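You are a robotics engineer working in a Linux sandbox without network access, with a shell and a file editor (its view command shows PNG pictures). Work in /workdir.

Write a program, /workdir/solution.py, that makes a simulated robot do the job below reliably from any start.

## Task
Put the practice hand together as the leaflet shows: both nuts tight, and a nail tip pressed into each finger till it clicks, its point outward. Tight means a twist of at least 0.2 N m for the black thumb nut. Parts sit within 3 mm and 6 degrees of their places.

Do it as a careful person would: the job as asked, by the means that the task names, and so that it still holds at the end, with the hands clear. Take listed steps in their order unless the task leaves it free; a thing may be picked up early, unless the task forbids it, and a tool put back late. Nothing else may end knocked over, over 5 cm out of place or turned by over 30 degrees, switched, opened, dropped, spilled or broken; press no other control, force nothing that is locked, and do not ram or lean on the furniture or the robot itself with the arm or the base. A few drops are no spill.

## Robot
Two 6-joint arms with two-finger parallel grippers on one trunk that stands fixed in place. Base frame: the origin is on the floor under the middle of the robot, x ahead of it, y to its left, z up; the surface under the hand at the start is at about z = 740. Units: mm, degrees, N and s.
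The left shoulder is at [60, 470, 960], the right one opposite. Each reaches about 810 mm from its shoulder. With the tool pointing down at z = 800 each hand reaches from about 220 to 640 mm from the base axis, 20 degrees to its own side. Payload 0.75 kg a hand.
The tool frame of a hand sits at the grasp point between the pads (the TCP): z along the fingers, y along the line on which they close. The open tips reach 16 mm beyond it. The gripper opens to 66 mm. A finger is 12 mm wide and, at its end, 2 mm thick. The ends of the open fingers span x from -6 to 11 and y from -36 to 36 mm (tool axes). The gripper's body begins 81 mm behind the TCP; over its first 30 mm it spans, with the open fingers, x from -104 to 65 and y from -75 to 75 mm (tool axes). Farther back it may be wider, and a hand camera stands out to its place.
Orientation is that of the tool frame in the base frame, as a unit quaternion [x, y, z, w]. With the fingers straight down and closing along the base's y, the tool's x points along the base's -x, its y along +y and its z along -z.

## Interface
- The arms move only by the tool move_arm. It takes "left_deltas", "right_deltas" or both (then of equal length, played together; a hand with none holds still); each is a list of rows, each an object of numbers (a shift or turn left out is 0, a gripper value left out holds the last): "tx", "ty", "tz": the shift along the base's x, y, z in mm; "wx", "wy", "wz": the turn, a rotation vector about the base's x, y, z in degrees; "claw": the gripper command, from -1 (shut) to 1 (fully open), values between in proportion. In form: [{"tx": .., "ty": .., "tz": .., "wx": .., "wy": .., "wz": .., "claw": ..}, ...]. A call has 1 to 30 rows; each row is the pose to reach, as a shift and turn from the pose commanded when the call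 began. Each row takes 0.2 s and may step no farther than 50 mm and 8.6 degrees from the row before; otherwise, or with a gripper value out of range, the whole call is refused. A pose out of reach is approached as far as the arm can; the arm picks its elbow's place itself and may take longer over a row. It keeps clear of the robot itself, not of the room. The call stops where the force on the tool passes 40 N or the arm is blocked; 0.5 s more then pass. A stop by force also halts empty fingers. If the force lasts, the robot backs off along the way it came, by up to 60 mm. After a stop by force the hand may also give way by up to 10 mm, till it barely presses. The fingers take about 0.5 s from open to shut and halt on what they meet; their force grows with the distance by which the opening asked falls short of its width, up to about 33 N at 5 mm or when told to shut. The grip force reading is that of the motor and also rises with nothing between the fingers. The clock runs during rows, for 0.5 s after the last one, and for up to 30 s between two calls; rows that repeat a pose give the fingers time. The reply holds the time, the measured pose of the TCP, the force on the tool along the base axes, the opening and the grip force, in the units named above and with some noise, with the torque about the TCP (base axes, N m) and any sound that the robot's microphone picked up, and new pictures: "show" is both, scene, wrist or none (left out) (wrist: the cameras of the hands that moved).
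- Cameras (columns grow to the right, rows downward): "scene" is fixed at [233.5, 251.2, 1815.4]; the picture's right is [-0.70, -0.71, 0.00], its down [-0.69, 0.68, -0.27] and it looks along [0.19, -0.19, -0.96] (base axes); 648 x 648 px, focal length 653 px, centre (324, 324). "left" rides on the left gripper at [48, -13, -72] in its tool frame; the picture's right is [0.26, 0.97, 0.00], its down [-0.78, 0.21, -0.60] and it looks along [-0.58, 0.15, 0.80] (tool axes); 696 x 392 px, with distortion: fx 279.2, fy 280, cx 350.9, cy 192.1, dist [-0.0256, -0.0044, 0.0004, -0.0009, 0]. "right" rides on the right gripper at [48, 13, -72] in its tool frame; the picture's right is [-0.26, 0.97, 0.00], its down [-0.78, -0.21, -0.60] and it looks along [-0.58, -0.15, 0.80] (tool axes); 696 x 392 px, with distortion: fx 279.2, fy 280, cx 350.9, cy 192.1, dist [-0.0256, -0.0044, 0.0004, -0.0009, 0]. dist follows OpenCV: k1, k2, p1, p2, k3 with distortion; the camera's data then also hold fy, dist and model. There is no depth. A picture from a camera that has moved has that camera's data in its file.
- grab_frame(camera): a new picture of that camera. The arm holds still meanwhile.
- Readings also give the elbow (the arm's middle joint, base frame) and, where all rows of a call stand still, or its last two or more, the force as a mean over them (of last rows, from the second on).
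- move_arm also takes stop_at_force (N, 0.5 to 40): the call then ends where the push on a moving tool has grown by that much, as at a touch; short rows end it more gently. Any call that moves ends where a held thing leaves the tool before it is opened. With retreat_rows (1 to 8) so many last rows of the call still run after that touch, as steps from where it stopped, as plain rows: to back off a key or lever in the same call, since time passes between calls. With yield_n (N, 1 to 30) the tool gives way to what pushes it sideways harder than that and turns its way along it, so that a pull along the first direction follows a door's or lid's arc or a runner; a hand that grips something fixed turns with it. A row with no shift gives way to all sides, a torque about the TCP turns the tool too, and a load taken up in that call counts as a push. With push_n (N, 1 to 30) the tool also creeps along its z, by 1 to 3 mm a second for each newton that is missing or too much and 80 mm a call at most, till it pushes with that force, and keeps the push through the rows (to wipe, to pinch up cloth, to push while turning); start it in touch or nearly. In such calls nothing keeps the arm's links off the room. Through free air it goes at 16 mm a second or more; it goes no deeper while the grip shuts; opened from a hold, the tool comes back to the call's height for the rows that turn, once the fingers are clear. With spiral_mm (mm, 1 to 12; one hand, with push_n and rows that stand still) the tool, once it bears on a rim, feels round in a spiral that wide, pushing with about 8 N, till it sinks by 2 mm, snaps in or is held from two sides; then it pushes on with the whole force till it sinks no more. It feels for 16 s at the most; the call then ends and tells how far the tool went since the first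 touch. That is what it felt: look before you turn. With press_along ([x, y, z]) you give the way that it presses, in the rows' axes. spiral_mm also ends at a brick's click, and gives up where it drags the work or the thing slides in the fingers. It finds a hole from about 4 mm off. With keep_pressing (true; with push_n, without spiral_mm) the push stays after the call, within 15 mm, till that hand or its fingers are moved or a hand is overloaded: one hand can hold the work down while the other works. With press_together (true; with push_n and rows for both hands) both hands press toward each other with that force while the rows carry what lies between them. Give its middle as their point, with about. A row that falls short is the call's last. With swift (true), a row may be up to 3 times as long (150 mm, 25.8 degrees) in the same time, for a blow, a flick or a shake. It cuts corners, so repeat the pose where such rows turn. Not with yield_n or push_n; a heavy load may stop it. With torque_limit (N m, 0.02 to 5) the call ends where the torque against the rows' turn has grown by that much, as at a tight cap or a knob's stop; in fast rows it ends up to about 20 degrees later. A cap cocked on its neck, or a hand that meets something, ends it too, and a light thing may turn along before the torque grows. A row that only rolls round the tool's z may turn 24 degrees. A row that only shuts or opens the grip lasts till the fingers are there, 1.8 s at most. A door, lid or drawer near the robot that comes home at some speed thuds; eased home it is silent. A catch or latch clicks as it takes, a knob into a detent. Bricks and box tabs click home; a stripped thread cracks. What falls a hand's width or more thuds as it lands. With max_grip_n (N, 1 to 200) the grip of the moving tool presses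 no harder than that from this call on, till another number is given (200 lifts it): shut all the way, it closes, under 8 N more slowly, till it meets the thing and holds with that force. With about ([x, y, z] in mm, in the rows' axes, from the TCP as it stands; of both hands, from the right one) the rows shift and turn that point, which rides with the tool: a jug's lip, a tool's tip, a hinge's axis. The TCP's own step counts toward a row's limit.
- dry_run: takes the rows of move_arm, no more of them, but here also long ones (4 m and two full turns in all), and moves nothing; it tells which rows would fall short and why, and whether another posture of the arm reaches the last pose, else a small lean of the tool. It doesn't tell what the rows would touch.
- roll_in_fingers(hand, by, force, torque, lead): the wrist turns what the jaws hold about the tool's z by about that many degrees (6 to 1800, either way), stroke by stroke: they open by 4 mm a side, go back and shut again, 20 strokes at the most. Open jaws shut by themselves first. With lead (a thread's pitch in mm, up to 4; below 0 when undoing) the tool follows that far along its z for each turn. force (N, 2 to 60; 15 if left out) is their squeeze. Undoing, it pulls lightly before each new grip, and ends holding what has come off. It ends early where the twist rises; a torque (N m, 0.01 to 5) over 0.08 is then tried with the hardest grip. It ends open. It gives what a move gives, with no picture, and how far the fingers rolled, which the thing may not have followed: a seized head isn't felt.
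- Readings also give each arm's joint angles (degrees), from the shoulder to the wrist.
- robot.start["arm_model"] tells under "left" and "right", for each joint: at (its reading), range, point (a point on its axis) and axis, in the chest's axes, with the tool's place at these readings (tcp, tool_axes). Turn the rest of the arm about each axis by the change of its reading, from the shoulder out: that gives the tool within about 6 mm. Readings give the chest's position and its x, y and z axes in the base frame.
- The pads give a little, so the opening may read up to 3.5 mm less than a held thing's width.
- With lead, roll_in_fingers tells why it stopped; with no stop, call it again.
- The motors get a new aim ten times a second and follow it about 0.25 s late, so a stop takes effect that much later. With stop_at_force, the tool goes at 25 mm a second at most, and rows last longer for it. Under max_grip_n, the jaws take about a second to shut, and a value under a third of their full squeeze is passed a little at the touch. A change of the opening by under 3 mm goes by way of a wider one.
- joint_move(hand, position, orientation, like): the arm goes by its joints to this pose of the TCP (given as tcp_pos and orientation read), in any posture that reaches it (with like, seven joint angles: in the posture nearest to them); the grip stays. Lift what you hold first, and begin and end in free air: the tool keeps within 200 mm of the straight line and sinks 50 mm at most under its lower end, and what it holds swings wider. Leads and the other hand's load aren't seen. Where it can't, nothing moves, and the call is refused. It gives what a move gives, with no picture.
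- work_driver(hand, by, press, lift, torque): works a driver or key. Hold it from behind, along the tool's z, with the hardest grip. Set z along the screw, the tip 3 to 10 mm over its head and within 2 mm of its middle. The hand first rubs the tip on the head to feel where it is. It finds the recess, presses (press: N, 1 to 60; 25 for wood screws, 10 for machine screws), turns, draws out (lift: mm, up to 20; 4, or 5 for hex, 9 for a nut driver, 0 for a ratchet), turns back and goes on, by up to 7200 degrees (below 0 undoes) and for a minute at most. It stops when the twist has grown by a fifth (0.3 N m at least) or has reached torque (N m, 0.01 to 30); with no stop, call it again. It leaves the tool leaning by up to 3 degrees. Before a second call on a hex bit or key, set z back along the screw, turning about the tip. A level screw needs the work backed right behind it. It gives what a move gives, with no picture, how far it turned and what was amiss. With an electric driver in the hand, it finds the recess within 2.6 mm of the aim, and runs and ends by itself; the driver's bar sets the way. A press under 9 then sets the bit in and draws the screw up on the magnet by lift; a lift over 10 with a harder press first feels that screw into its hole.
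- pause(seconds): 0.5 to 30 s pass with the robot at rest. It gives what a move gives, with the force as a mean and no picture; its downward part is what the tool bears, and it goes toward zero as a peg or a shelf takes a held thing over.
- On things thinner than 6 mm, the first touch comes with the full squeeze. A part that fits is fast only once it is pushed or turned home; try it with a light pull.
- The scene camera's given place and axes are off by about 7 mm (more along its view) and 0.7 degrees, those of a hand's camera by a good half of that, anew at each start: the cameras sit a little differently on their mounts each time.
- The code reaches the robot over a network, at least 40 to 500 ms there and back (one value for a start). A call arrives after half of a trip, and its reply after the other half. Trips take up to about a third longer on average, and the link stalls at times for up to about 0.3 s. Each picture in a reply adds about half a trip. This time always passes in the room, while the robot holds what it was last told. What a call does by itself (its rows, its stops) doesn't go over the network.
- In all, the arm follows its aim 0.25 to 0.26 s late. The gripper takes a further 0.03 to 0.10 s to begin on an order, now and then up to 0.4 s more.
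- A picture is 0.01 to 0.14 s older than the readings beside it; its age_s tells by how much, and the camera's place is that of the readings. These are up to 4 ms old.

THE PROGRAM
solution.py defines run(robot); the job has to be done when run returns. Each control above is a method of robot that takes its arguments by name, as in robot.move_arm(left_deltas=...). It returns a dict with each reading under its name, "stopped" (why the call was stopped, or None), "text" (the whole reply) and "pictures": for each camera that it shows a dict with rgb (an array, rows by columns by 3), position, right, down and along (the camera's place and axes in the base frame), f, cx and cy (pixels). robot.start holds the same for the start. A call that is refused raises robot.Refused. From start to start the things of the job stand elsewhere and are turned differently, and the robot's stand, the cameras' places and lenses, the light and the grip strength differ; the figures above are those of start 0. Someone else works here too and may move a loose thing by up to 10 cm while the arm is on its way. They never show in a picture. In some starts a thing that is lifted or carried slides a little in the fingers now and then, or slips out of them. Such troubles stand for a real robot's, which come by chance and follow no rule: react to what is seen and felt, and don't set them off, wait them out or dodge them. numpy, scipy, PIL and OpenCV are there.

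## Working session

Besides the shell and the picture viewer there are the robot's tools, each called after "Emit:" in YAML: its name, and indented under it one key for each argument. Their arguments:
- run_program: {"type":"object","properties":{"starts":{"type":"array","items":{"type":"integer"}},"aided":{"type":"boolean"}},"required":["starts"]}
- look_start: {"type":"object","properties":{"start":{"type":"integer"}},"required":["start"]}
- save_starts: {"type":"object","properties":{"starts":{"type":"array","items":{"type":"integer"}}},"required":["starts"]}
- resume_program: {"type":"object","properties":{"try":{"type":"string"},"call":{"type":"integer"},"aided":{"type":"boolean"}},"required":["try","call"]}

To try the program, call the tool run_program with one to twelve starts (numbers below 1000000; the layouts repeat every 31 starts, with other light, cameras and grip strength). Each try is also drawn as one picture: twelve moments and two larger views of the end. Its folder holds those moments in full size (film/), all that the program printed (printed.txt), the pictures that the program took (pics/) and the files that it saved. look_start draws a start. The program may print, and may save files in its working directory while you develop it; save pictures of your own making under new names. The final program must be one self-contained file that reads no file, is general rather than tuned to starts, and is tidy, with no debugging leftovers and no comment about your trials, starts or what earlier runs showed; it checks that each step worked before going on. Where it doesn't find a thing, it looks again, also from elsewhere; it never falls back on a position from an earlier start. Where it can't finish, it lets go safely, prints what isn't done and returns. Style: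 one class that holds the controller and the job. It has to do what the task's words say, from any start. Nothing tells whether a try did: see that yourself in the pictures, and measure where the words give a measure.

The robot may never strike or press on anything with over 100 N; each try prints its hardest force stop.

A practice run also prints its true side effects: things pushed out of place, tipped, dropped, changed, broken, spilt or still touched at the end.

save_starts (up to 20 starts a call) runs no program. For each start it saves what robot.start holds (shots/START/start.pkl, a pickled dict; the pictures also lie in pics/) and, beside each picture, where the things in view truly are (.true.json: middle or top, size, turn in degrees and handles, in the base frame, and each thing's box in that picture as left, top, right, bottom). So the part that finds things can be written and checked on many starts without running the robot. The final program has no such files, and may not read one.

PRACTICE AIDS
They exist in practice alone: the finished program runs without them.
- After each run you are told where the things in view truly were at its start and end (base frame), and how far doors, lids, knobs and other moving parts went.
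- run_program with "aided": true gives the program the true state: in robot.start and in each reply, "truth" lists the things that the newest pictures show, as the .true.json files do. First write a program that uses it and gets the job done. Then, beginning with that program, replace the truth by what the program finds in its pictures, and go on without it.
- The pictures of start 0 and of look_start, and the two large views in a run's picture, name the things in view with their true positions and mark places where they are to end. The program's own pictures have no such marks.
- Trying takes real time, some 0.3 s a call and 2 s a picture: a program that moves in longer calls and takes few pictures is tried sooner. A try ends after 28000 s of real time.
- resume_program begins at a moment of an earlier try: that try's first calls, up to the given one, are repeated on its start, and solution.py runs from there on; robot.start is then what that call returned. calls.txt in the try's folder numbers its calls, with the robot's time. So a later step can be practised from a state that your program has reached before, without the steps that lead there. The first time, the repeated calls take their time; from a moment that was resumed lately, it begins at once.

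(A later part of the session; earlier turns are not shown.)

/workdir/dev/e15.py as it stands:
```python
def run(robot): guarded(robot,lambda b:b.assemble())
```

```bash
cd /workdir/dev; wc -l p*.py dbg.py e15.py; cat mk.sh; cat ed.py; cat p6_control.py
```

```text
   109 p0_geom.py
   192 p1_arm.py
   256 p2_vision.py
   128 p3_models.py
   261 p4_find.py
   174 p5_plan.py
   448 p6_control.py
   149 p7_choose.py
   449 p8_skills.py
     8 ps.py
    61 dbg.py
     1 e15.py
  2236 total
#!/bin/bash
cd /workdir; cat dev/p[0-9]*.py dev/dbg.py "$@" > solution.py; python3 -m py_compile solution.py; date
def path(n):
    import glob; return glob.glob(f'/workdir/dev/p{n}_*.py')[0]
def sub(n,a,b,new):
    p=path(n); s=open(p).read(); i=s.index(a); j=s.index(b,i+1) if b else len(s); open(p,'w').write(s[:i]+new+s[j:])
def rep(n,a,new):
    p=path(n); s=open(p).read(); assert a in s,a; open(p,'w').write(s.replace(a,new))


# ---------------------------------------------------------------- the controller and the job

WIDE_OPEN, FIRM_GRIP, GENTLE_GRIP = 66, 60, 7
RELAY_COST, RIGHTING_CANT = 3, 30
DRAG_FORCE, TIGHT_TORQUE = 15, 0.21


class HandBuilder:
    """Drives the robot through the leaflet's steps."""

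    def __init__(self, robot):
        self.robot = robot
        self.arms = [self.new_arm(hand) for hand in HANDS]
        self.steps = leaflet_steps()
        self.things, self.hunches, self.failures = [], [], []
        self.mat = self.rest = self.reply = self.lost = self.move = None
        self.dice, self.mishaps, self.pulls, self.clicked = np.random.default_rng(0), 0, 0, False
        self.note(robot.start)

    # ------------------------------------------------------------ moving

    def new_arm(self, hand):
        start = self.robot.start
        picture = start['pictures'][hand]
        return Record(name=hand, shoulder=np.add(start['chest position'], start['arm_model'][hand]['point'][1]),
                      ways=np.zeros(6), trims=np.zeros((2, 6)), errors=np.zeros(len(ERROR_SIGMAS)),
                      mount=inverse(self.read_pose(start, hand)) @ camera_pose(picture), maps=lens_maps(picture),
                      gains=white_balance(picture['rgb']), aim=None, held=None, parked=False)

    @staticmethod
    def read_pose(reply, hand):
        return pose(reply[hand + '_tcp_pos'], Rotation.from_quat(reply[hand + '_orientation']).as_matrix())

    def note(self, reply):
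        self.reply = reply
        for arm in self.arms:
            arm.read = self.read_pose(reply, arm.name)
            joints = np.delete(reply[arm.name + '_joint angles'], 2)
            joints[[0, 3, 5]] *= -SIDE[arm.name]
            arm.joints = best_joints(arm.shoulder, arm.read, joints)
            arm.tool = true_tool(arm.shoulder, arm.errors, arm.joints)
            arm.width = reply[arm.name + '_gripper_width']
            arm.force = np.array(reply[arm.name + '_force'])
            if arm.held:
                arm.held.pose = arm.tool @ arm.held.local

    def call(self, control, **arguments):
        self.note(getattr(self.robot, control)(**arguments))
        text = self.reply['text']
        self.clicked = (self.clicked or 'snap' in text or 'click' in text) and 'pop' not in text
        stopped, short = self.reply['stopped'] or '', 'out of reach' in text
        if short and any(arm.aim is not None and norm(twist_between(arm.aim, arm.read)) > 30 for arm in self.arms):
            stopped = stopped or 'an arm fell short of its pose'
        if stopped or short:
            self.forget_aims()
        for arm in self.arms:
            if arm.held and ('left the tool' in stopped or arm.width < arm.held.width / 2):
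                thing, arm.held = arm.held, None
                self.lose(thing, 'slipped out of the jaws')
        if stopped and 'torque grew' not in stopped:
            raise RuntimeError(stopped)

    def forget_aims(self):
        for arm in self.arms:
            arm.aim = None

    def aim_of(self, arm):
        """The commanded pose. Where it isn't known, the present pose is commanded outright."""
        if arm.aim is None:
            arm.aim = chain(arm.shoulder, self.lead(arm, arm.joints, 0))[0]
            with suppress(self.robot.Refused):
                self.call('joint_move', hand=arm.name, position=arm.aim[:3, 3].tolist(),
                          orientation=Rotation.from_matrix(arm.aim[:3, :3]).as_quat().tolist(),
                          like=self.reply[arm.name + '_joint angles'])
        return arm.aim

    def play(self, arm, aims, opening=None, **options):
        """Commands a series of poses."""
        queue = [self.aim_of(arm)]
        for aim in aims:
            last, step = queue[-1], twist_between(queue[-1], aim)
            count = int(max(norm(step[:3]) / 49, norm(step[3:]) / 8.5)) + 1
            queue += [twisted(last, step * (index + 1) / count) for index in range(count)]
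        for first in range(1, len(queue), 30):
            start, batch = self.aim_of(arm), queue[first:first + 30]
            rows = [dict(zip(('tx', 'ty', 'tz', 'wx', 'wy', 'wz'), twist_between(start, aim).round(5).tolist()))
                    for aim in batch]
            if opening is not None:
                rows[0]['claw'] = float(np.clip(2 * opening / WIDE_OPEN - 1, -1, 1))
            arm.aim = batch[-1]
            self.call('move_arm', **{arm.name + '_deltas': rows}, **options)

    def send(self, arm, joint_aims, **options):
        self.play(arm, [chain(arm.shoulder, np.clip(joints, *JOINT_RANGE.T))[0] for joints in joint_aims], **options)

    def hold(self, arm, **options):
        self.play(arm, [self.aim_of(arm)], **options)

    def roll(self, arm, angle, stride, **options):
        """Turns the tool about its own axis."""
        aim = self.aim_of(arm)
        rows = [dict(zip(('wx', 'wy', 'wz'), (aim[:3, 2] * part).tolist()))
                for part in np.linspace(0, angle, int(abs(angle) / stride) + 2)[1:]]
        arm.aim = aim @ flat(0, 0, 0, angle)
        self.call('move_arm', **{arm.name + '_deltas': rows}, **options)

    @staticmethod
    def lead(arm, joints, ways):
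        """The aims that bring the joints to these angles, against weight and friction, as they move in `ways`."""
        return joints + joint_lag(joints, ways) + arm.trims[0] + arm.trims[1] * ways

    def press(self, arm, force, rows=3):
        """Bears on what the tool touches with this force; none takes the load off it."""
        torques = push_torques(arm.joints, force)
        arm.ways = np.clip(torques / 0.5, -1, 1).round()
        easy = self.lead(arm, arm.joints, arm.ways)
        self.send(arm, [easy + torques * JOINT_GIVE * (row + 1) / rows for row in range(rows)])

    def follow(self, arm, tools, push=0.0, weight=0.0, **options):
        """Takes the tool through true poses, with a push along its way and a weight on what is under it."""
        aims, last = [], arm.joints
        for before, tool in zip([arm.tool, *tools], tools):
            joints = read_joints(arm.shoulder, arm.errors, tool)
            moves = abs(joints - last) > 0.05
            arm.ways[moves] = np.sign(joints - last)[moves]
            last = np.where(moves, joints, last)
            force = push * unit(carry(tool, TIP) - carry(before, TIP)) - weight * UP
            aims.append(self.lead(arm, joints, arm.ways) + push_torques(joints, force) * JOINT_GIVE)
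        self.send(arm, aims, **options)

    def learn_lag(self, arm):
        """After a move through free air, notes how far each joint has stayed behind its aim."""
        miss = np.clip(joints_for(arm.shoulder, arm.aim) - self.lead(arm, arm.joints, arm.ways), -0.5, 0.5)
        arm.trims += 0.08 * np.array([miss, miss * arm.ways])

    def glide(self, arm, goal, stride=8, **options):
        self.follow(arm, steps_along(sweep(arm, arm.tool, goal), stride), **options)

    @staticmethod
    def short_of(arm, goal, height):
        """A pose above the goal and nearer the shoulder, from which no joint has to turn back."""
        return shifted(goal, height * (UP - 0.4 * unit(wrist_centre(arm.shoulder, goal) * [1, 1, 0])))

    def inch(self, arm, shift):
        """A small shift without any turn, in which the shoulder only sinks and the elbow only opens."""
        _, axes, places = chain(arm.shoulder, arm.joints)
        slopes = np.cross(axes[:3], places[3] - places[:3]).T * RAD
        waist, _, elbow = np.linalg.solve(slopes, shift)
        elbow = min(elbow, 0)
        shoulder = max((shift[2] - slopes[2, 2] * elbow) / slopes[2, 1], 0)
        if abs(waist) > 0.025:
            slack = self.lead(arm, arm.joints, np.sign(waist))[0] - joints_for(arm.shoulder, arm.aim)[0]
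            waist += slack * (slack * waist > 0)
        self.play(arm, [shifted(arm.aim, slopes @ [waist, shoulder, elbow] * share) for share in (0.6, 1)])

    def approach(self, arm, goal, point=TIP, tolerance=0.9):
        """Comes down on a pose so that a point of the tool meets its place. Returns the shift still lacking."""
        self.glide(arm, self.short_of(arm, goal, 7), 4)
        self.learn_lag(arm)
        outward = unit(wrist_centre(arm.shoulder, goal) * [1, 1, 0])
        trace = []  #D
        for _ in range(5):
            miss = carry(goal, point) - carry(arm.tool, point)
            trace.append((miss @ rz(bearing(outward))).round(1))  #D
            if miss[2] > -0.9 and norm((miss - outward * min(miss @ outward, 0))[:2]) < tolerance:
                break
            self.inch(arm, 0.7 * miss - 0.08 * outward * (miss @ outward))
        self.say('   approach', *trace, twist_between(arm.tool, goal)[3:].round(1))  #D
        return carry(goal, point) - carry(arm.tool, point)

    def clearance(self, tool, opening, load=None, ignored=()):
        """How far the gripper and its load would be from the things, the table, the wall and the leaflet."""
        moving = gripper_bodies(tool, opening) + ([(load.form, tool @ load.local)] if load else [])
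        points = np.vstack([carry(frame, form.points) for form, frame in moving])
        x, y, z = carry(inverse(self.mat), points).T
        leaflet = np.maximum(195 + 0.45 * np.maximum(z, 50) - x, abs(y - 65) - 300)
        heights = points[:, 2] - ground_under([(self.mat, MAT_SIZE)], points)
        least = min(25, heights.min() + 1, leaflet.min(), y.min() + TABLE_SIDE)
        for body in self.bodies(load, *ignored):
            for part in moving:
                least = min(least, gap(part, body, max(least, 0)))
        return least

    def travel(self, arm, goal, opening=None):
        """Goes to a pose by the lowest way that is clear, once the other arm is out of the way."""
        for other in self.arms:
            if other is not arm and not other.parked:
                self.park(other)
        arm.parked = False
        self.swing(arm, goal, opening)

    def swing(self, arm, goal, opening=None):
        far = norm((goal - arm.tool)[:2, 3]) > 60
        for rise in (0, 12, 25, 40, 60, 85, 120):
            level = max(arm.tool[2, 3], goal[2, 3], far * (MAT_TOP + 62)) + rise
            first, last = (shifted(tool, UP * (level - tool[2, 3])) for tool in (arm.tool, goal))
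            across = self.off_the_wall(sweep(arm, first, last))
            if self.mat is None or all(self.clearance(tool, max(arm.width, opening or 0), arm.held) > 8 + 6 * far
                                       for tool in [first] + steps_along(across, 18, 12)):
                break
        way = steps_along(sweep(arm, arm.tool, first), 20) + steps_along(across, 36, 8)
        self.follow(arm, way + steps_along(sweep(arm, last, goal), 20) + [goal], opening=opening)
        self.learn_lag(arm)

    def off_the_wall(self, way):
        """Bends a way so that the tool keeps clear of the wall beside the table."""
        def at(share):
            tool = way(share)
            across = carry(inverse(self.mat) @ tool, GRIPPER_HULL)[:, 1].min()
            return shifted(tool, self.mat[:3, 1] * max(15 - TABLE_SIDE - across, 0))

        return way if self.mat is None else at

    def park(self, arm):
        self.swing(arm, pose([300, 440 * SIDE[arm.name], 960], DOWN))
        arm.parked = True

    # ------------------------------------------------------------ seeing

    def bodies(self, *ignored):
        things = [(thing.form, thing.pose) for thing in self.things if not any(thing is other for other in ignored)]
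        return things + [(HOLDER, self.mat @ place) for place in HOLDER_PLACES]

    def look(self, arm):
        self.hold(arm, show='wrist')
        view = make_view(self.reply['pictures'][arm.name], arm.maps, arm.gains)
        view.joints, view.opening = arm.joints, arm.width
        place_view(view, arm)
        return view

    def viewpoint(self, arm, point, distance, heading, lean):
        """A tool pose from which the clear part of the picture shows a point, with about this lean of the sight."""
        sight = unit(arm.mount[:3, :3] @ [0, -0.38, 1])
        sideways = unit(np.cross(point - arm.shoulder, UP))
        for slant in range(0, 60, 8):
            for change in (0, -45, 45, -90, 90, 180):
                axes = turn(sideways * slant) @ tool_axes(heading + change, lean - 12)
                tool = pose(point - axes @ (sight * distance + arm.mount[:3, 3]), axes)
                if strain(arm, tool) < 1 and self.clearance(tool, WIDE_OPEN) > 24:
                    return tool
        return None

    def look_at(self, arm, point, distance, heading, opening=WIDE_OPEN, lean=0):
        tool = self.viewpoint(arm, point, distance, heading, lean)
        if tool is not None:
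            self.travel(arm, tool, None if arm.held else opening)
        return self.look(arm)

    def survey(self, arm):
        """Pictures of the arm's half of the table."""
        side = SIDE[arm.name]
        return [self.look_at(arm, carry(self.mat, [x, side * y, 0]), distance, side * heading, opening)
                for x, y, distance, heading, opening in SURVEY]

    def get_bearings(self):
        """Finds the mat, calibrates both arms on it and finds all the things."""
        self.stand_clear()
        for picture in (self.robot.grab_frame(camera='scene'), self.robot.start):
            scene = picture['pictures']['scene']
            if self.mat is None:
                self.mat = find_mat(make_view(scene, lens_maps(scene), white_balance(scene['rgb'])))
        if self.mat is None:
            raise RuntimeError('the work mat is not to be seen')
        views = []
        for arm in self.arms:
            own = self.survey(arm)
            gains = white_balance(np.vstack([view.rgb[:130] for view in own]))
            arm.gains *= gains
            for view in own:
                view.rgb *= gains
            for span in (30, 12, 5):
                calibrate(arm, own, None, span)
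            for span in (70, 40, 20, 10, 6, 4, 2.5):
                agreement = calibrate(arm, own, self.mat, span, with_grid=span < 7)
            self.say('calibrated', arm.name, round(agreement, 2), arm.errors)  #D
            if agreement < 0.8:
                raise RuntimeError(f'the {arm.name} camera could not be lined up with the mat')
            views += own
        self.identify(views)
        return True

    def slabs(self):
        """The flat tops on which a part may come to lie, from the lowest up."""
        slabs = [(self.mat, MAT_SIZE)]
        if not self.lacking('rest'):
            slabs.append((self.rest.pose @ pose(UP * PLATE_TOP), PLATE_SIZE))
            slabs += [(thing.pose @ pose(thing.form.middle + thing.form.half * UP), 2 * thing.form.half[:2])
                      for thing in self.riders()]
        return sorted(slabs, key=lambda slab: slab[0][2, 3])

    def riders(self):
        return [thing for thing in self.things if thing.step]

    def lacking(self, kind):
        wanted = max(1, sum(step.kind == kind for step in self.steps))
        return wanted - sum(thing.kind == kind for thing in self.things)

    def identify(self, views):
        """Adds the things that aren't known yet and show in the pictures, the large and the plain cases first."""
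        found = []
        if self.lost and self.lacking(self.lost.kind):
            spread = loose(1, 1, 1, 2, 2, 2) if self.lost.kind == 'nail' else loose(4, 4, 3, 3, 3, 4)
            found = [self.match(views, self.lost.kind, [(self.lost.pose, spread)])]
            self.admit(found, 1 if self.lost.kind == 'nail' else 0.75)
        if self.lacking('rest'):
            maps = colour_maps(views, self.slabs(), min(16 + 3 * len(self.riders()), 35))
            self.admit(self.matches(views, maps, 'rest', rx(0)), 0.6)
        maps = colour_maps(views, self.slabs(), 14)
        for thing in self.riders():
            for tint, points in thing.form.pieces:
                maps[tint] = np.minimum(maps[tint], vacancy(self.mat, [carry(thing.pose, points)]))
        for kinds in (('palm', 'dome', 'bolster'), FINGERS, ('riser', 'nut', 'nail')):
            found += [one for kind in filter(self.lacking, kinds) for one in self.matches(views, maps, kind, rx(0))]
            self.admit([one for one in found if one.kind in kinds], 0.8 if kinds is FINGERS else 0.68)
        for kind in filter(self.lacking, FORMS):
            for side in SIDES[kind][1:]:
                found += self.matches(views, maps, kind, side)
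        self.admit(found, 0.72)
        found += [self.rummage(views, match) for match in self.doubtful(found)[:4]]
        self.admit(found, 0.64)
        self.hunches = [match.pose[:3, 3] for match in self.doubtful(found)]

    def is_free(self, kind, frame):
        """Whether a thing could be here without sharing its room with a known one."""
        form = FORMS[kind]
        raised = carry(frame, form.points)[:, 2].min() > MAT_TOP + PLATE_TOP - 3
        others = self.bodies(*(self.riders() if kind == 'rest' else [self.rest] * int(raised)))
        return all(gap((form, frame), (other, place), 0) > (-6.5 if raised or other is HOLDER else -4) and
                   (other is not form or norm(carry(frame, form.middle) - carry(place, form.middle)) > 10)
                   for other, place in others)

    def guise(self, kind):
        """What a kind of thing looks like by now: the rest has the seated parts on it."""
        if kind != 'rest' or not self.riders():
            return FORMS[kind]
        return shape(*[(tint, carry(inverse(self.rest.pose) @ thing.pose, points))
                       for thing in [self.rest] + self.riders() for tint, points in thing.form.pieces])

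    def match(self, views, kind, ways):
        """The best fit of a kind of thing from any of several (pose, spread) beginnings."""
        form, others = self.guise(kind), self.bodies(*self.riders() * (kind == 'rest')) + [(MAT, self.mat)]
        chosen, spans = best_views(views, form, ways[0][0], 3), (16, 7, 3.5, 2.5)[kind != 'rest':]
        best = max((fit(chosen, form, *way, others, spans) for way in ways), key=lambda one: one.score)
        if 0.5 < best.score < 0.85 and 20 < form.radius < 100:
            leaning = fit(chosen, form, best.pose, loose(3, 3, 3, 15, 8, 3), others, (5, 4, 3, 2.5))
            best = leaning if leaning.score > best.score + 0.1 else best
        match = Record(kind=kind, form=FORMS[kind], step=None, **vars(best))
        match.score *= min(1, match.count / 60)
        # A toppled part is only believed from close up.
        if is_toppled(match):
            match.score *= 0.6 if len(views) > 3 else 1 if kind == 'nail' else 0.92
        return match

    def matches(self, views, maps, kind, side):
        """Fits of a kind of thing at the places where the colour maps suggest it."""
        taken = [carry(frame, points) for other, frame in self.bodies(*self.riders()) for _, points in other.pieces
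                 if kind != 'nail' and np.ptp(points[:, 0]) < PLATE_SIZE[0] - 1]
        vacant, found = vacancy(self.mat, taken + [carry(self.mat, LEAFLET_FOOT)]), []
        count = self.lacking(kind) + 5 + 4 * (kind in ROUND)
        for place in likely_places(maps, vacant, self.mat, self.guise(kind), side, count):
            ways = [(shifted(frame, UP * rise), spread)
                    for attitude, rise in (FALLEN_NAIL if kind == 'nail' else [(pose(), 0)])
                    for frame, spread in lying_poses(FORMS[kind], self.slabs(), place @ attitude)]
            ways += [(self.mat @ holder, loose(1, 1, 0.5, 0.3, 0.3, 2)) for holder in HOLDER_PLACES
                     if kind == 'nail' and norm((self.mat @ holder - place)[:2, 3]) < 10]
            ways = [way for way in ways if self.is_free(kind, way[0])]
            if ways:
                found.append(self.match(views, kind, ways))
        return found

    def rummage(self, views, match):
        """Improves a doubtful fit by beginning anew from odd poses round it."""
        for scale in np.linspace(1.6, 0.6, 20):
            middle = pose(match.form.middle)
            guess = twisted(match.pose @ middle, self.dice.normal(size=6) * scale * [3, 3, 5, 10, 10, 8])
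            trial = self.match(views, match.kind, [(guess @ inverse(middle), loose(6, 6, 6, 12, 12, 12))])
            # A small outline is easily matched by chance.
            trial.score -= 0.18 * (trial.form.radius < 20)
            points = carry(trial.pose, trial.form.points)
            sunk = (points[:, 2] < ground_under([(self.mat, MAT_SIZE - 20)], points) - 2).any()
            if trial.score > match.score and not sunk and self.is_free(trial.kind, trial.pose):
                match = trial
        return match

    def doubtful(self, matches):
        """The fits that may still be things that are lacking, the best first."""
        return [match for match in sorted(matches, key=lambda match: -match.score)
                if match.score > 0 and self.lacking(match.kind) and self.is_free(match.kind, match.pose)]

    def admit(self, matches, least):
        for match in self.doubtful(matches):
            if match.score > least and self.doubtful([match]):
                self.things.append(match)
                if match.kind == 'rest':
                    if self.rest:
                        self.shift_rest(match.pose @ inverse(self.rest.pose))
                    self.rest = match
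                self.say('found', match.kind, round(match.score, 2), self.where(match.pose))  #D

    def shift_rest(self, motion):
        """Moves the rest along with the seated parts."""
        for thing in [self.rest] + self.riders():
            thing.pose = motion @ thing.pose

    def forget(self, thing):
        """Has a thing looked for anew."""
        self.things = [other for other in self.things if other is not thing]
        self.lost, self.hunches = thing, [np.r_[thing.pose[:2, 3], ground_under(self.slabs(), thing.pose[None, :3, 3])]]

    def lose(self, thing, how):
        self.forget(thing)
        raise RuntimeError(f'the {thing.kind} {how}')

    def track(self, view, thing, drift=(0.5, 0.5, 0.3, 0.1, 0.1, 0.3), guesses=()):
        """Updates a thing's pose from a picture. Returns how well it matches, or None if it is out of view."""
        others = self.bodies(thing) + [(MAT, self.mat)]
        result = fit([view], thing.form, thing.pose, thing.spread + loose(*drift), others, (6, 3, 2))
        if result.count < 25:
            return None
        if result.score < 0.75:
            ways = [(thing.pose, thing.spread + loose(5, 5, *drift[2:5], 8))]
            ways += [(guess, loose(3, 3, 3, 4, 4, 4)) for guess in guesses]
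            wider = max((fit([view], thing.form, *way, others, (20, 10, 5, 2.5)) for way in ways),
                        key=lambda one: one.score * (one.count >= 25))
            if wider.score > result.score + 0.1:
                result = wider
        # Much of a nut's rim is lost in its own shadow.
        result.score += 0.1 * (thing.kind == 'nut')
        self.say('   track', thing.kind, round(result.score, 2), result.count, twist_between(thing.pose, result.pose), np.sqrt(np.diag(result.spread)))  #D
        if result.score > 0.5:
            if thing.kind in ROUND:
                result.pose = result.pose @ flat(0, 0, 0, yaw_of(inverse(result.pose) @ thing.pose))
            if thing is self.rest or thing.kind == 'palm' and thing.step:
                self.shift_rest(result.pose @ inverse(thing.pose))
            thing.pose, thing.spread = result.pose, result.spread
        return result.score

    def track_held(self, view, arm):
        """Updates how the held part sits in the jaws, in which it may also have swung."""
        thing, tips = arm.held, arm.tool @ pose(TIP)
        restate = lever(thing.pose[:3, 3] - tips[:3, 3]) @ both(arm.tool)
        thing.spread = restate @ loose(0.7, 0.3, 0.5, 1.5, 2, 1.5) @ restate.T
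        swings = [tips @ pose(axes=ry(angle)) @ inverse(tips) @ thing.pose for angle in range(-75, 76, 10)]
        score = self.track(view, thing, (0.1,) * 6, swings)
        thing.local = inverse(arm.tool) @ thing.pose
        return score
```

```bash
cd /workdir/dev; cat p8_skills.py
```

```text
    # ------------------------------------------------------------ handling parts

    def room_for_jaws(self, tool, move):
        """How wide to open the jaws round a part."""
        for spare in (20, 15, 11, 8, 6):
            opening = min(move.width + spare, WIDE_OPEN)
            if self.clearance(shifted(tool, 1.5 * UP), opening, None, move.ignored[1:]) > min(spare / 5, 3):
                break
        return opening

    def grasp(self, move):
        """Shuts the jaws on a thing. Returns False if it lies so differently that the plan has to be renewed."""
        arm, thing = move.arm, move.thing
        planned = thing.pose @ move.grip
        self.travel(arm, self.short_of(arm, planned, 12) @ pose([0, 0, -26]), WIDE_OPEN)
        if (self.track(self.look(arm), thing, (2, 2, 0.5, 1, 1, 2)) or 0) < 0.6:
            self.lose(thing, 'is not where it was')
        goal = thing.pose @ move.grip
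        if norm(twist_between(planned, goal)) > 8:
            return False
        self.glide(arm, self.short_of(arm, goal, 20), opening=self.room_for_jaws(goal, move))
        miss = self.approach(arm, goal, tolerance=0.7 if thing.kind == 'nail' else 1.2)
        if norm(miss) > 4:
            raise RuntimeError(f'the jaws did not get round the {thing.kind}')
        if thing.kind == 'nail' and (move.turn is None or tilt_of(thing.pose) > 8):
            self.hold(arm, opening=0, max_grip_n=GENTLE_GRIP)
        if thing.kind != 'nail' or move.turn is not None:
            self.hold(arm, opening=0, max_grip_n=FIRM_GRIP)
        self.say('   closed', arm.width, self.reply[arm.name + '_grip_force'], twist_between(arm.tool, goal))  #D
        if thing.kind == 'nail' and not (-6 if move.turn is None else -2.5) < arm.width - move.width < 4:
            self.lose(thing, 'has rolled over in the jaws')
        if not -6 < arm.width - move.width < 4:
            raise RuntimeError(f'the jaws missed the {thing.kind}')
        return True

    def lift(self, move):
        arm, thing = move.arm, move.thing
        arm.held, thing.local, thing.width = thing, inverse(arm.tool) @ thing.pose, arm.width
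        thing.local[1, 3] -= carry(thing.local @ move.grip, TIP)[1]
        self.glide(arm, shifted(arm.tool, UP * 20), 4)

    def release(self, move):
        arm = move.arm
        self.press(arm, 0 * UP, 1)
        arm.held = None
        self.hold(arm, opening=self.room_for_jaws(arm.tool, move))
        self.glide(arm, arm.tool @ pose([0, 0, -32]), 5)
        self.hold(arm, opening=WIDE_OPEN)

    def way_down(self, move):
        """Tool poses that put the held part's lowest point on the ground, and from there undo its swing in the jaws."""
        goal, points = move.goal @ move.landing, move.thing.form.points
        swing = turn_vector((move.thing.local @ move.landing)[:3, :3])[1]
        stages = [carry(goal @ pose(TIP, ry(-angle)) @ pose(-TIP) @ move.thing.local, points)
                  for angle in np.linspace(0, swing, int(abs(swing) / 3) + 1)]
        foot, ground = stages[0][:, 2].argmin(), ground_under(self.slabs(), move.goal[None, :3, 3])[0]
        return [shifted(goal, [*(stages[-1] - stage)[foot, :2], ground - stage[:, 2].min()]) for stage in stages]

    def touch_down(self, move):
        arm = move.arm
        self.travel(arm, self.short_of(arm, self.way_down(move)[0], 15 + 40 * (move.thing.kind == 'dome')))
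        self.track_held(self.look(arm), arm)
        way = self.way_down(move)
        with suppress(RuntimeError):
            self.glide(arm, way[0], 3)
            if len(way) > 1:
                self.follow(arm, way, *(1.5, 3) * (move.thing.kind == 'nail'))
        if len(way) > 9: self.look(arm); self.say('NOTE  vault', len(way) * 3, (twist_between(way[-1], arm.tool)[:3] @ move.goal[:3, :3] @ ry(-20)).round(1), arm.width, arm.force, [t['tilt'] for t in self.reply.get('truth') or [] if 'nail' in t['name']])  #D

    def set_down(self, move):
        thing, ground = move.thing, ground_under(self.slabs(), move.goal[None, :3, 3])[0]
        self.touch_down(move)
        self.release(move)
        thing.pose = flat(*move.goal[:2, 3], ground, yaw_of(move.goal)) @ resting(thing.kind)
        if thing.kind == 'nail':
            self.forget(thing)
        elif (self.track(self.look(move.arm), thing, (2, 2, 0.5, 0.5, 0.5, 3)) or 0) < 0.68:
            self.lose(thing, 'does not lie as it was put down')

    def nearest_spot(self, move):
        """The free spot on which the held part is most easily put down."""
        spots, costs = self.free_spots(move.thing)
        spots = spots @ resting(move.thing.kind)
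        costs += strain(move.arm, spots @ move.landing) + norm((spots - move.thing.pose)[:, :3, 3], axis=1) / 200
        costs += norm((spots - move.thing.pose)[:, :3, 0], axis=1) / 10
        return spots[min(np.argsort(costs)[:15], key=lambda index: costs[index] + self.crowding(
            spots[index] @ move.landing, move.width, move.ignored))]

    def level(self, move):
        """Undoes a nail's swing in the jaws by pressing its point and its peg on the mat."""
        move.goal = self.nearest_spot(move)
        self.touch_down(move)
        for force in (4, 7, 9):
            self.press(move.arm, -force * UP)
            self.say('  level', force, twist_between(move.goal @ move.grip, move.arm.tool), move.arm.width)  #D
        move.thing.local = inverse(move.grip)
        self.glide(move.arm, shifted(move.arm.tool, UP * 20), 4)

    def offset(self, thing, step):
        """How far the mouth of a part is from where it belongs."""
        return carry(thing.pose, step.mouth) - carry(self.seat_of(step), step.mouth)

    def sits(self, thing, step):
        offset, turned = self.offset(thing, step), inverse(self.seat_of(step)) @ thing.pose
        period = SYMMETRY.get(thing.kind, 360)
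        askew = thing.kind not in ROUND and abs((yaw_of(turned) + period / 2) % period - period / 2) > 5
        return norm(offset[:2]) < 2.5 and -2.5 < offset[2] < step.stop + 2.5 and tilt_of(turned) < 5 and not askew

    def tool_over(self, move, step, height):
        """The tool's pose with the held part this far above its seat."""
        return shifted(self.seat_of(step) @ move.turn, UP * height) @ inverse(move.thing.local)

    def take_aim(self, move, step):
        """Measures the held part and its seat, from aside if the one hides the other, and ends short of the seat."""
        arm, base, nail = move.arm, step.base.part if step.base else self.rest, step.kind == 'nail'
        entry, scores = self.tool_over(move, step, step.entry), []
        hover = self.short_of(arm, entry, 16)
        asides = [entry @ aside for aside in NAIL_ASIDES] if nail else [hover @ aside for aside in ASIDES]
        for tool in [hover] * (not nail) + asides + [hover]:
            if tool is not hover and (strain(arm, tool) > 5 or self.clearance(tool, arm.width, arm.held) < 5):
                continue
            self.travel(arm, tool)
            view = self.look(arm)
            score = self.track_held(view, arm) or 0
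            slip = move.thing.local @ move.grip
            bearable = 25 if strain(arm, self.tool_over(move, step, step.entry)) < OUT_OF_REACH else 8
            if score < 0.45 or tilt_of(slip) > bearable or norm(carry(slip, TIP) - TIP) > 6:
                raise RuntimeError(f'the {step.name} has shifted in the jaws')
            scores.append(self.track(view, base, (1, 1, 0.4, 0.1, 0.1, 1 if nail else 0.4)))
            if (scores[-1] or 0) > 0.55 and np.diag(base.spread)[:2].max() < 0.5 ** 2:
                break
        if any(scores) and max(filter(None, scores)) < 0.45:
            self.lose(self.rest, 'is not where it was')
        hover = self.short_of(arm, self.tool_over(move, step, step.entry), 16)
        if norm(twist_between(arm.tool, hover)) > 5:
            self.glide(arm, hover, 12)

    def bear_down(self, move, step, forces, height, aim=0 * UP):
        """Presses the held part down and toward its place, ever harder. Returns True once it is below a height."""
        for force in forces:
            offset = self.offset(move.thing, step) - aim
            if offset[2] < height or self.clicked:
                break
            sideways = np.interp(norm(offset[:2]), (0.7, 1.2, 2.5), (0, 3, 5)) * unit(offset * [1, 1, 0])
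            self.press(move.arm, -force * UP - sideways)
            self.say('  press', force, offset, '->', self.offset(move.thing, step), move.arm.force, move.arm.width)  #D
        return self.offset(move.thing, step)[2] < height or self.clicked

    def slide_on(self, move, step, attempt):
        """One try at getting the held part onto its studs, pins, peg or socket, and down to its seat."""
        arm, thing, nail = move.arm, move.thing, step.kind == 'nail'
        scatter = rz(137 * attempt) @ [0.42 * np.sqrt(attempt if nail else max(attempt - 2, 0)), 0, 0]
        goal = shifted(self.tool_over(move, step, step.entry + 1), scatter)
        miss = self.approach(arm, goal, carry(thing.local, step.mouth), 0.65)
        if norm(miss[:2]) > (1.5 if nail else 2.5):
            return False
        self.inch(arm, (miss[2] - 1.5) * UP)
        self.say('  enter', self.offset(thing, step), arm.force)  #D
        if nail:
            self.press(arm, -3 * UP - 1.4 * (self.offset(thing, step) - scatter) * [1, 1, 0])
            self.say('  press', 3, scatter, '->', self.offset(thing, step), arm.force, arm.width)  #D
            self.bear_down(move, step, (7, 12, 16, 20, 24, 28), -4, scatter)
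            if self.offset(thing, step)[2] < 2 and not self.clicked:
                self.track_held(self.look(arm), arm)
                return self.clicked or tilt_of(thing.pose) < 10
            return self.clicked
        if not self.bear_down(move, step, (3, 3.5), step.entry - 2, scatter):
            return False
        self.glide(arm, self.tool_over(move, step, max(step.entry - 7, step.stop)), 1.5)
        self.bear_down(move, step, (3,), step.entry - 5)
        self.track_held(self.look(arm), arm)
        offset = self.offset(thing, step)
        self.say('  in', offset, twist_between(self.seat_of(step) @ move.turn, thing.pose)[3:], arm.force, arm.width)  #D
        if offset[2] > step.entry - 3 or norm(offset[:2]) > 2.5:
            return False
        if offset[2] > step.stop + 3:
            self.glide(arm, self.tool_over(move, step, step.stop), 4)
        self.bear_down(move, step, (3, 6, 6, 10), step.stop + 1)
        return self.offset(thing, step)[2] < max(step.stop + 2, step.entry - 15)

    def straighten(self, move, step):
        """Swings a finger that has been pushed askew on its peg back by its nail."""
        place, before = self.seat_of(step.base) @ step.seat, move.thing.pose
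        for force in (0.5, 1, 1.5, 2, 2.5, 3, 4):
            aside = (inverse(place) @ move.thing.pose)[1, 3]
            self.say('  askew', round(aside, 1))  #D
            if abs(aside) < (30 if force < 1 else 1.5):
                break
            self.press(move.arm, -force * np.sign(aside) * place[:3, 1])
        step.base.part.pose = move.thing.pose @ inverse(before) @ step.base.part.pose

    def insert(self, move, step):
        """Brings the held part over its seat, slides it home and lets go."""
        arm, thing, self.clicked = move.arm, move.thing, False
        for attempt in range(12):
            self.take_aim(move, step)
            if self.slide_on(move, step, attempt):
                break
            self.glide(arm, shifted(arm.tool, UP * (step.entry + 10 - self.offset(thing, step)[2])), 3)
            if step.kind == 'nail' and (tilt_of(thing.local @ move.grip) > 10 or attempt == 6):
                self.level(move)
        else:
            raise RuntimeError(f'the {step.name} does not go on')
        self.say('  seated', self.offset(thing, step))  #D
        if step.kind == 'nail':
            self.straighten(move, step)
            if self.clicked:
                step.part, thing.step = thing, step
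        self.release(move)
        if not step.part:
            self.inspect(arm, thing, self.seat_of(step) @ move.turn @ pose(UP * step.stop))

    def push_home(self, nail, step):
        """Presses on a nail that stands in its socket. Returns True if it clicks."""
        move = self.plan(nail, step)
        if move.cost >= OUT_OF_REACH:
            return False
        arm, goal = move.arm, nail.pose @ pose(UP * 6) @ move.grip
        self.travel(arm, self.short_of(arm, goal, 16), 5)
        self.approach(arm, goal)
        for force in (3, 8, 14, 20, 25, 30):
            if not self.clicked:
                self.press(arm, -force * UP)
                self.say('  push', force, twist_between(goal, arm.tool)[:3], arm.force)  #D
        self.press(arm, 0 * UP, 1)
        self.glide(arm, shifted(arm.tool, UP * 30), 5)
        self.hold(arm, opening=WIDE_OPEN)
        self.inspect(arm, nail, self.seat_of(step))
        return self.clicked

    def inspect(self, arm, thing, expected):
        """Measures a part that has just been let go, starting from where it was and from where it should be."""
        view, before = self.look(arm), self.rest.pose
        self.track(view, self.rest)
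        best = max((fit([view], thing.form, self.rest.pose @ inverse(before) @ prior, loose(0.6, 0.6, 1, 1, 1, 1.5),
                        self.bodies(thing) + [(MAT, self.mat)], (6, 3, 2)) for prior in (expected, thing.pose)),
                   key=lambda one: one.score - 0.02 * norm(twist_between(one.pose, expected)))
        thing.pose, thing.spread = best.pose, best.spread
        self.say('  final', round(best.score, 2), twist_between(self.rest.pose @ inverse(before) @ expected, thing.pose))  #D
        if best.score < 0.55:
            self.lose(thing, 'is not on its seat')

    def carry_out(self, move, step=None):
        if move.cost >= OUT_OF_REACH:
            self.lose(move.thing, 'is out of reach')
        self.move = move
        self.say('MOVE', step.name if step else '~' + move.thing.kind, round(move.cost, 1), move.arm.name, carry(move.grip, TIP), turn_vector(move.grip[:3, :3] @ DOWN).round(), self.where(move.goal), 'relay' * (move.turn is None))  #D
        if self.grasp(move):
            self.lift(move)
            if move.turn is None:
                self.set_down(move)
            else:
                self.insert(move, step)
        self.move = None

    def drag(self, pull):
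        """Pulls the rest along a series of poses by one of its handles."""
        rest, grips = self.rest, grips_for('rest')
        rows = np.nonzero(norm(grips.tools[:, :3, :3] @ TIP + grips.tools[:, :3, 3] - pull.handle, axis=1) < 1)[0]
        costs = np.array([strain(arm, pull.way[:, None] @ grips.tools[rows]).max(axis=0) for arm in self.arms])
        costs += grips.costs[rows] + self.dice.random(costs.shape) * self.mishaps / 2
        options = [(costs[hand, index] + self.crowding(rest.pose @ grips.tools[rows[index]], grips.widths[rows[0]], ()),
                    hand, rows[index]) for hand, index in zip(*np.divmod(np.argsort(costs, axis=None)[:25], len(rows)))]
        cost, hand, row = min(options)
        arm = self.arms[hand]
        self.say('MOVE rest', round(cost, 1), arm.name, pull.handle, len(pull.way) - 1, self.where(pull.way[-1]))  #D
        if cost >= OUT_OF_REACH:
            raise RuntimeError('the rest cannot be pulled nearer')
        move = Record(arm=arm, thing=rest, grip=grips.tools[row], width=grips.widths[row], ignored=())
        if not self.grasp(move):
            return
        grip = inverse(rest.pose) @ arm.tool
        tools = rest.pose @ inverse(pull.way[0]) @ pull.way @ grip
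        self.follow(arm, [tool for pair in zip(tools, tools[1:]) for tool in steps_along(straight(*pair), 6)], DRAG_FORCE)
        heading = unit((tools[-1] - tools[-2])[:3, 3])
        self.play(arm, [shifted(arm.aim, heading * np.clip((tools[-1] - arm.tool)[:3, 3] @ heading, 0, 15) * share)
                        for share in (0.4, 0.8, 1, 1)])
        rest.pose = flat(*(arm.tool @ inverse(grip))[:2, 3], MAT_TOP, yaw_of(arm.tool @ inverse(grip)))
        self.pulls += 1
        self.release(move)
        self.glide(arm, arm.tool @ pose([0, 0, -45]))
        view, pivot = self.look(arm), carry(rest.pose, pull.handle)
        best = max((fit([view], rest.form, pose(pivot, rz(angle)) @ shifted(rest.pose, -pivot),
                        loose(6, 6, 0.3, 0.1, 0.1, 5), self.bodies(rest) + [(MAT, self.mat)], (20, 10, 5, 2.5))
                    for angle in (0, -8, 8, -16, 16)), key=lambda one: one.score)
        self.say('  dragged', round(best.score, 2), twist_between(pull.way[-1], best.pose)[[0, 1, 5]])  #D
        rest.pose, rest.spread = best.pose, best.spread
        if best.score < 0.7:
            self.lose(rest, 'did not follow the pull')

    def wound_back(self, arm, step, inset=0.0):
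        """The tool round a nut, rolled back as far as it goes, with the nut `inset` mm along the jaws."""
        tool = pose(self.seat_of(step)[:3, 3]) @ SCREWING
        return tool @ flat(0, 0, 0, -STROKE - read_joints(arm.shoulder, arm.errors, tool)[5]) @ pose([-inset, 0, 0])

    def twist(self, arm):
        """The torque against the tool's clockwise roll."""
        return -arm.read[:3, 2] @ self.reply[arm.name + '_moment']

    def tighten(self, step):
        """Screws a nut down in strokes, then twists it as hard as the jaws can. Returns True if it is tight."""
        arm = min(self.arms, key=lambda one: strain(one, self.wound_back(one, step)))
        nut, seated, torque, friction = step.part, False, 0, []
        self.travel(arm, self.short_of(arm, self.wound_back(arm, step), 25), WIDE_OPEN)
        if (self.track(self.look(arm), self.rest, (1, 1, 0.4, 0.1, 0.1, 0.4)) or 1) < 0.45:
            self.lose(self.rest, 'is not where it was')
        self.hold(arm, opening=42)
        for _ in range(13):
            goal = self.wound_back(arm, step, TIP[0] if seated else 0.5)
            miss = carry(goal, TIP) - carry(arm.tool, TIP)
            if seated or norm(miss[:2]) > 2.5 or abs(miss[2]) > 4:
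                self.glide(arm, self.short_of(arm, goal, 14))
                self.approach(arm, goal)
            self.press(arm, 0 * UP, 1)
            self.hold(arm, opening=0, max_grip_n=FIRM_GRIP)
            if arm.width < 20:
                raise RuntimeError(f'the jaws missed the {step.name}')
            if seated:
                twists = [0]
                while len(twists) < 8 and arm.width > 21 and max(twists) < 2 * TIGHT_TORQUE:
                    self.roll(arm, 10, 4)
                    twists.append(self.twist(arm) - np.median(friction))
                torque = max(torque, *twists)
                self.say('TIGHT', np.round(twists, 2), np.median(friction).round(2), arm.width, self.reply[arm.name + '_grip_force'])  #D
                seated = max(twists) > 0.7 * TIGHT_TORQUE
            else:
                self.roll(arm, 2 * STROKE, 10.5, torque_limit=TIGHT_TORQUE)
                seated = bool(self.reply['stopped']) or self.twist(arm) > TIGHT_TORQUE
                self.say('  stroke', miss, arm.joints[5].round(), self.reply[arm.name + '_moment'], arm.width, seated)  #D
            self.hold(arm, opening=38)
            if torque > 1.5 * TIGHT_TORQUE:
                break
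            self.roll(arm, -STROKE - arm.joints[5], 23)
            friction.append(-self.twist(arm))
        self.glide(arm, shifted(arm.tool, UP * 30))
        self.hold(arm, opening=WIDE_OPEN)
        self.track(self.look(arm), nut, (0.3, 0.3, 4, 0.1, 0.1, 0.1))
        self.say('NOTE nut', self.offset(nut, step))  #D
        return torque > TIGHT_TORQUE and self.offset(nut, step)[2] < 3

    # ------------------------------------------------------------ the job

    def search(self, kind):
        """Looks for a kind of thing where it was last seen or there is a hint of it, and all over the table."""
        visited = []
        nearer, farther = sorted(self.arms, key=lambda one: one.parked)
        for surveyor in [None, None, nearer, None, farther, None, None, None]:
            hunches = [point for point in self.hunches if all(norm(point - other) > 40 for other in visited)]
            if not self.lacking(kind):
                break
            if surveyor:
                self.identify(self.survey(surveyor))
            elif hunches:
                arm = min(self.arms, key=lambda one: norm(one.shoulder - hunches[0]) + 60 * one.parked)
                heading = bearing(hunches[0] - arm.shoulder)
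                visited.append(hunches[0])
                self.identify([self.look_at(arm, hunches[0], distance, heading + change, lean=lean)
                               for distance, change, lean in (NAIL_CLOSE_UPS if kind == 'nail' else CLOSE_UPS)])
            self.hunches = self.hunches[:2] + hunches[:2]

    def spares(self, kind):
        """The things of a kind that aren't built in yet."""
        self.search(kind)
        spares = [thing for thing in self.things if thing.kind == kind and not thing.step]
        if not spares:
            raise RuntimeError(f'no {kind} is to be found')
        return spares

    def fetch_rest(self):
        """One move toward having the rest where the arms reach all of it. Returns True once it is there."""
        self.spares('rest')
        for kind in FORMS:
            self.search(kind)
        pull = self.plan_drag(1.5 + self.pulls / 3)
        if pull and pull.in_the_way:
            self.carry_out(self.plan(pull.in_the_way[0], None, [(self.rest.form, frame) for frame in pull.swept]))
        elif pull:
            self.drag(pull)
        return not pull

    def fit_part(self, step):
        """One move toward having a step's part on its seat. Returns True once it is there."""
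        if step.part:
            return True
        self.spares('rest')
        spares = self.spares(step.kind)
        for thing in spares:
            if self.sits(thing, step) and (step.kind != 'nail' or self.clicked or self.push_home(thing, step)):
                step.part, thing.step = thing, step
                return True
        # What lies on top of the work is taken first.
        moves = [self.plan(thing, step) for thing in spares]
        self.carry_out(min(moves, key=lambda move: move.cost - move.thing.pose[2, 3] / 10), step)
        return False

    def recover(self):
        """Puts down what is held, and gets the jaws clear."""
        for arm in self.arms:
            if arm.held:
                self.move.goal = self.nearest_spot(self.move)
                self.set_down(self.move)
            elif not arm.parked:
                self.hold(arm, opening=min(arm.width + 8, WIDE_OPEN))
                self.glide(arm, arm.tool @ pose([0, 0, -30 * (arm.tool[2, 3] < MAT_TOP + 120)]))
        if self.move:
            if any(failed.thing is self.move.thing for failed in self.failures) and not self.move.thing.step:
                self.forget(self.move.thing)
            self.failures.append(self.move)
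        self.move = None

    def persist(self, action, *arguments):
        """Repeats an action till it returns True, and recovers from what goes wrong on the way."""
        self.mishaps, self.failures, troubled = 0, [], False
        for _ in range(40):
            try:
                if troubled:
                    self.recover()
                troubled = False
                if self.mishaps > 12:
                    break
                if action(*arguments):
                    return True
            except (RuntimeError, self.robot.Refused) as trouble:
                self.say('TROUBLE', trouble)  #D
                if isinstance(trouble, self.robot.Refused):
                    self.forget_aims()
                self.mishaps, troubled = self.mishaps + 1, True
        return False

    def assemble(self):
        jobs = [('find the mat', self.get_bearings), ('bring the rest within reach', self.fetch_rest)]
        for step in self.steps:
            jobs.append((f'fit the {step.name}', self.fit_part, step))
            if step.kind == 'nut':
                jobs.append((f'tighten the {step.name}', self.tighten, step))
        del jobs[:getattr(self, 'done', 0)]  #D
        while jobs and self.persist(*jobs[0][1:]):
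            self.done = getattr(self, 'done', 0) + 1  #D
            del jobs[0]
        self.persist(self.stand_clear)
        print(f'Not done: {jobs[0][0]}, and the {len(jobs) - 1} steps after it.' if jobs else
              'The practice hand is put together.')

    def stand_clear(self):
        for arm in sorted(self.arms, key=lambda one: -SIDE[one.name] * one.tool[1, 3]):
            if not arm.parked:
                self.park(arm)
        return True
```

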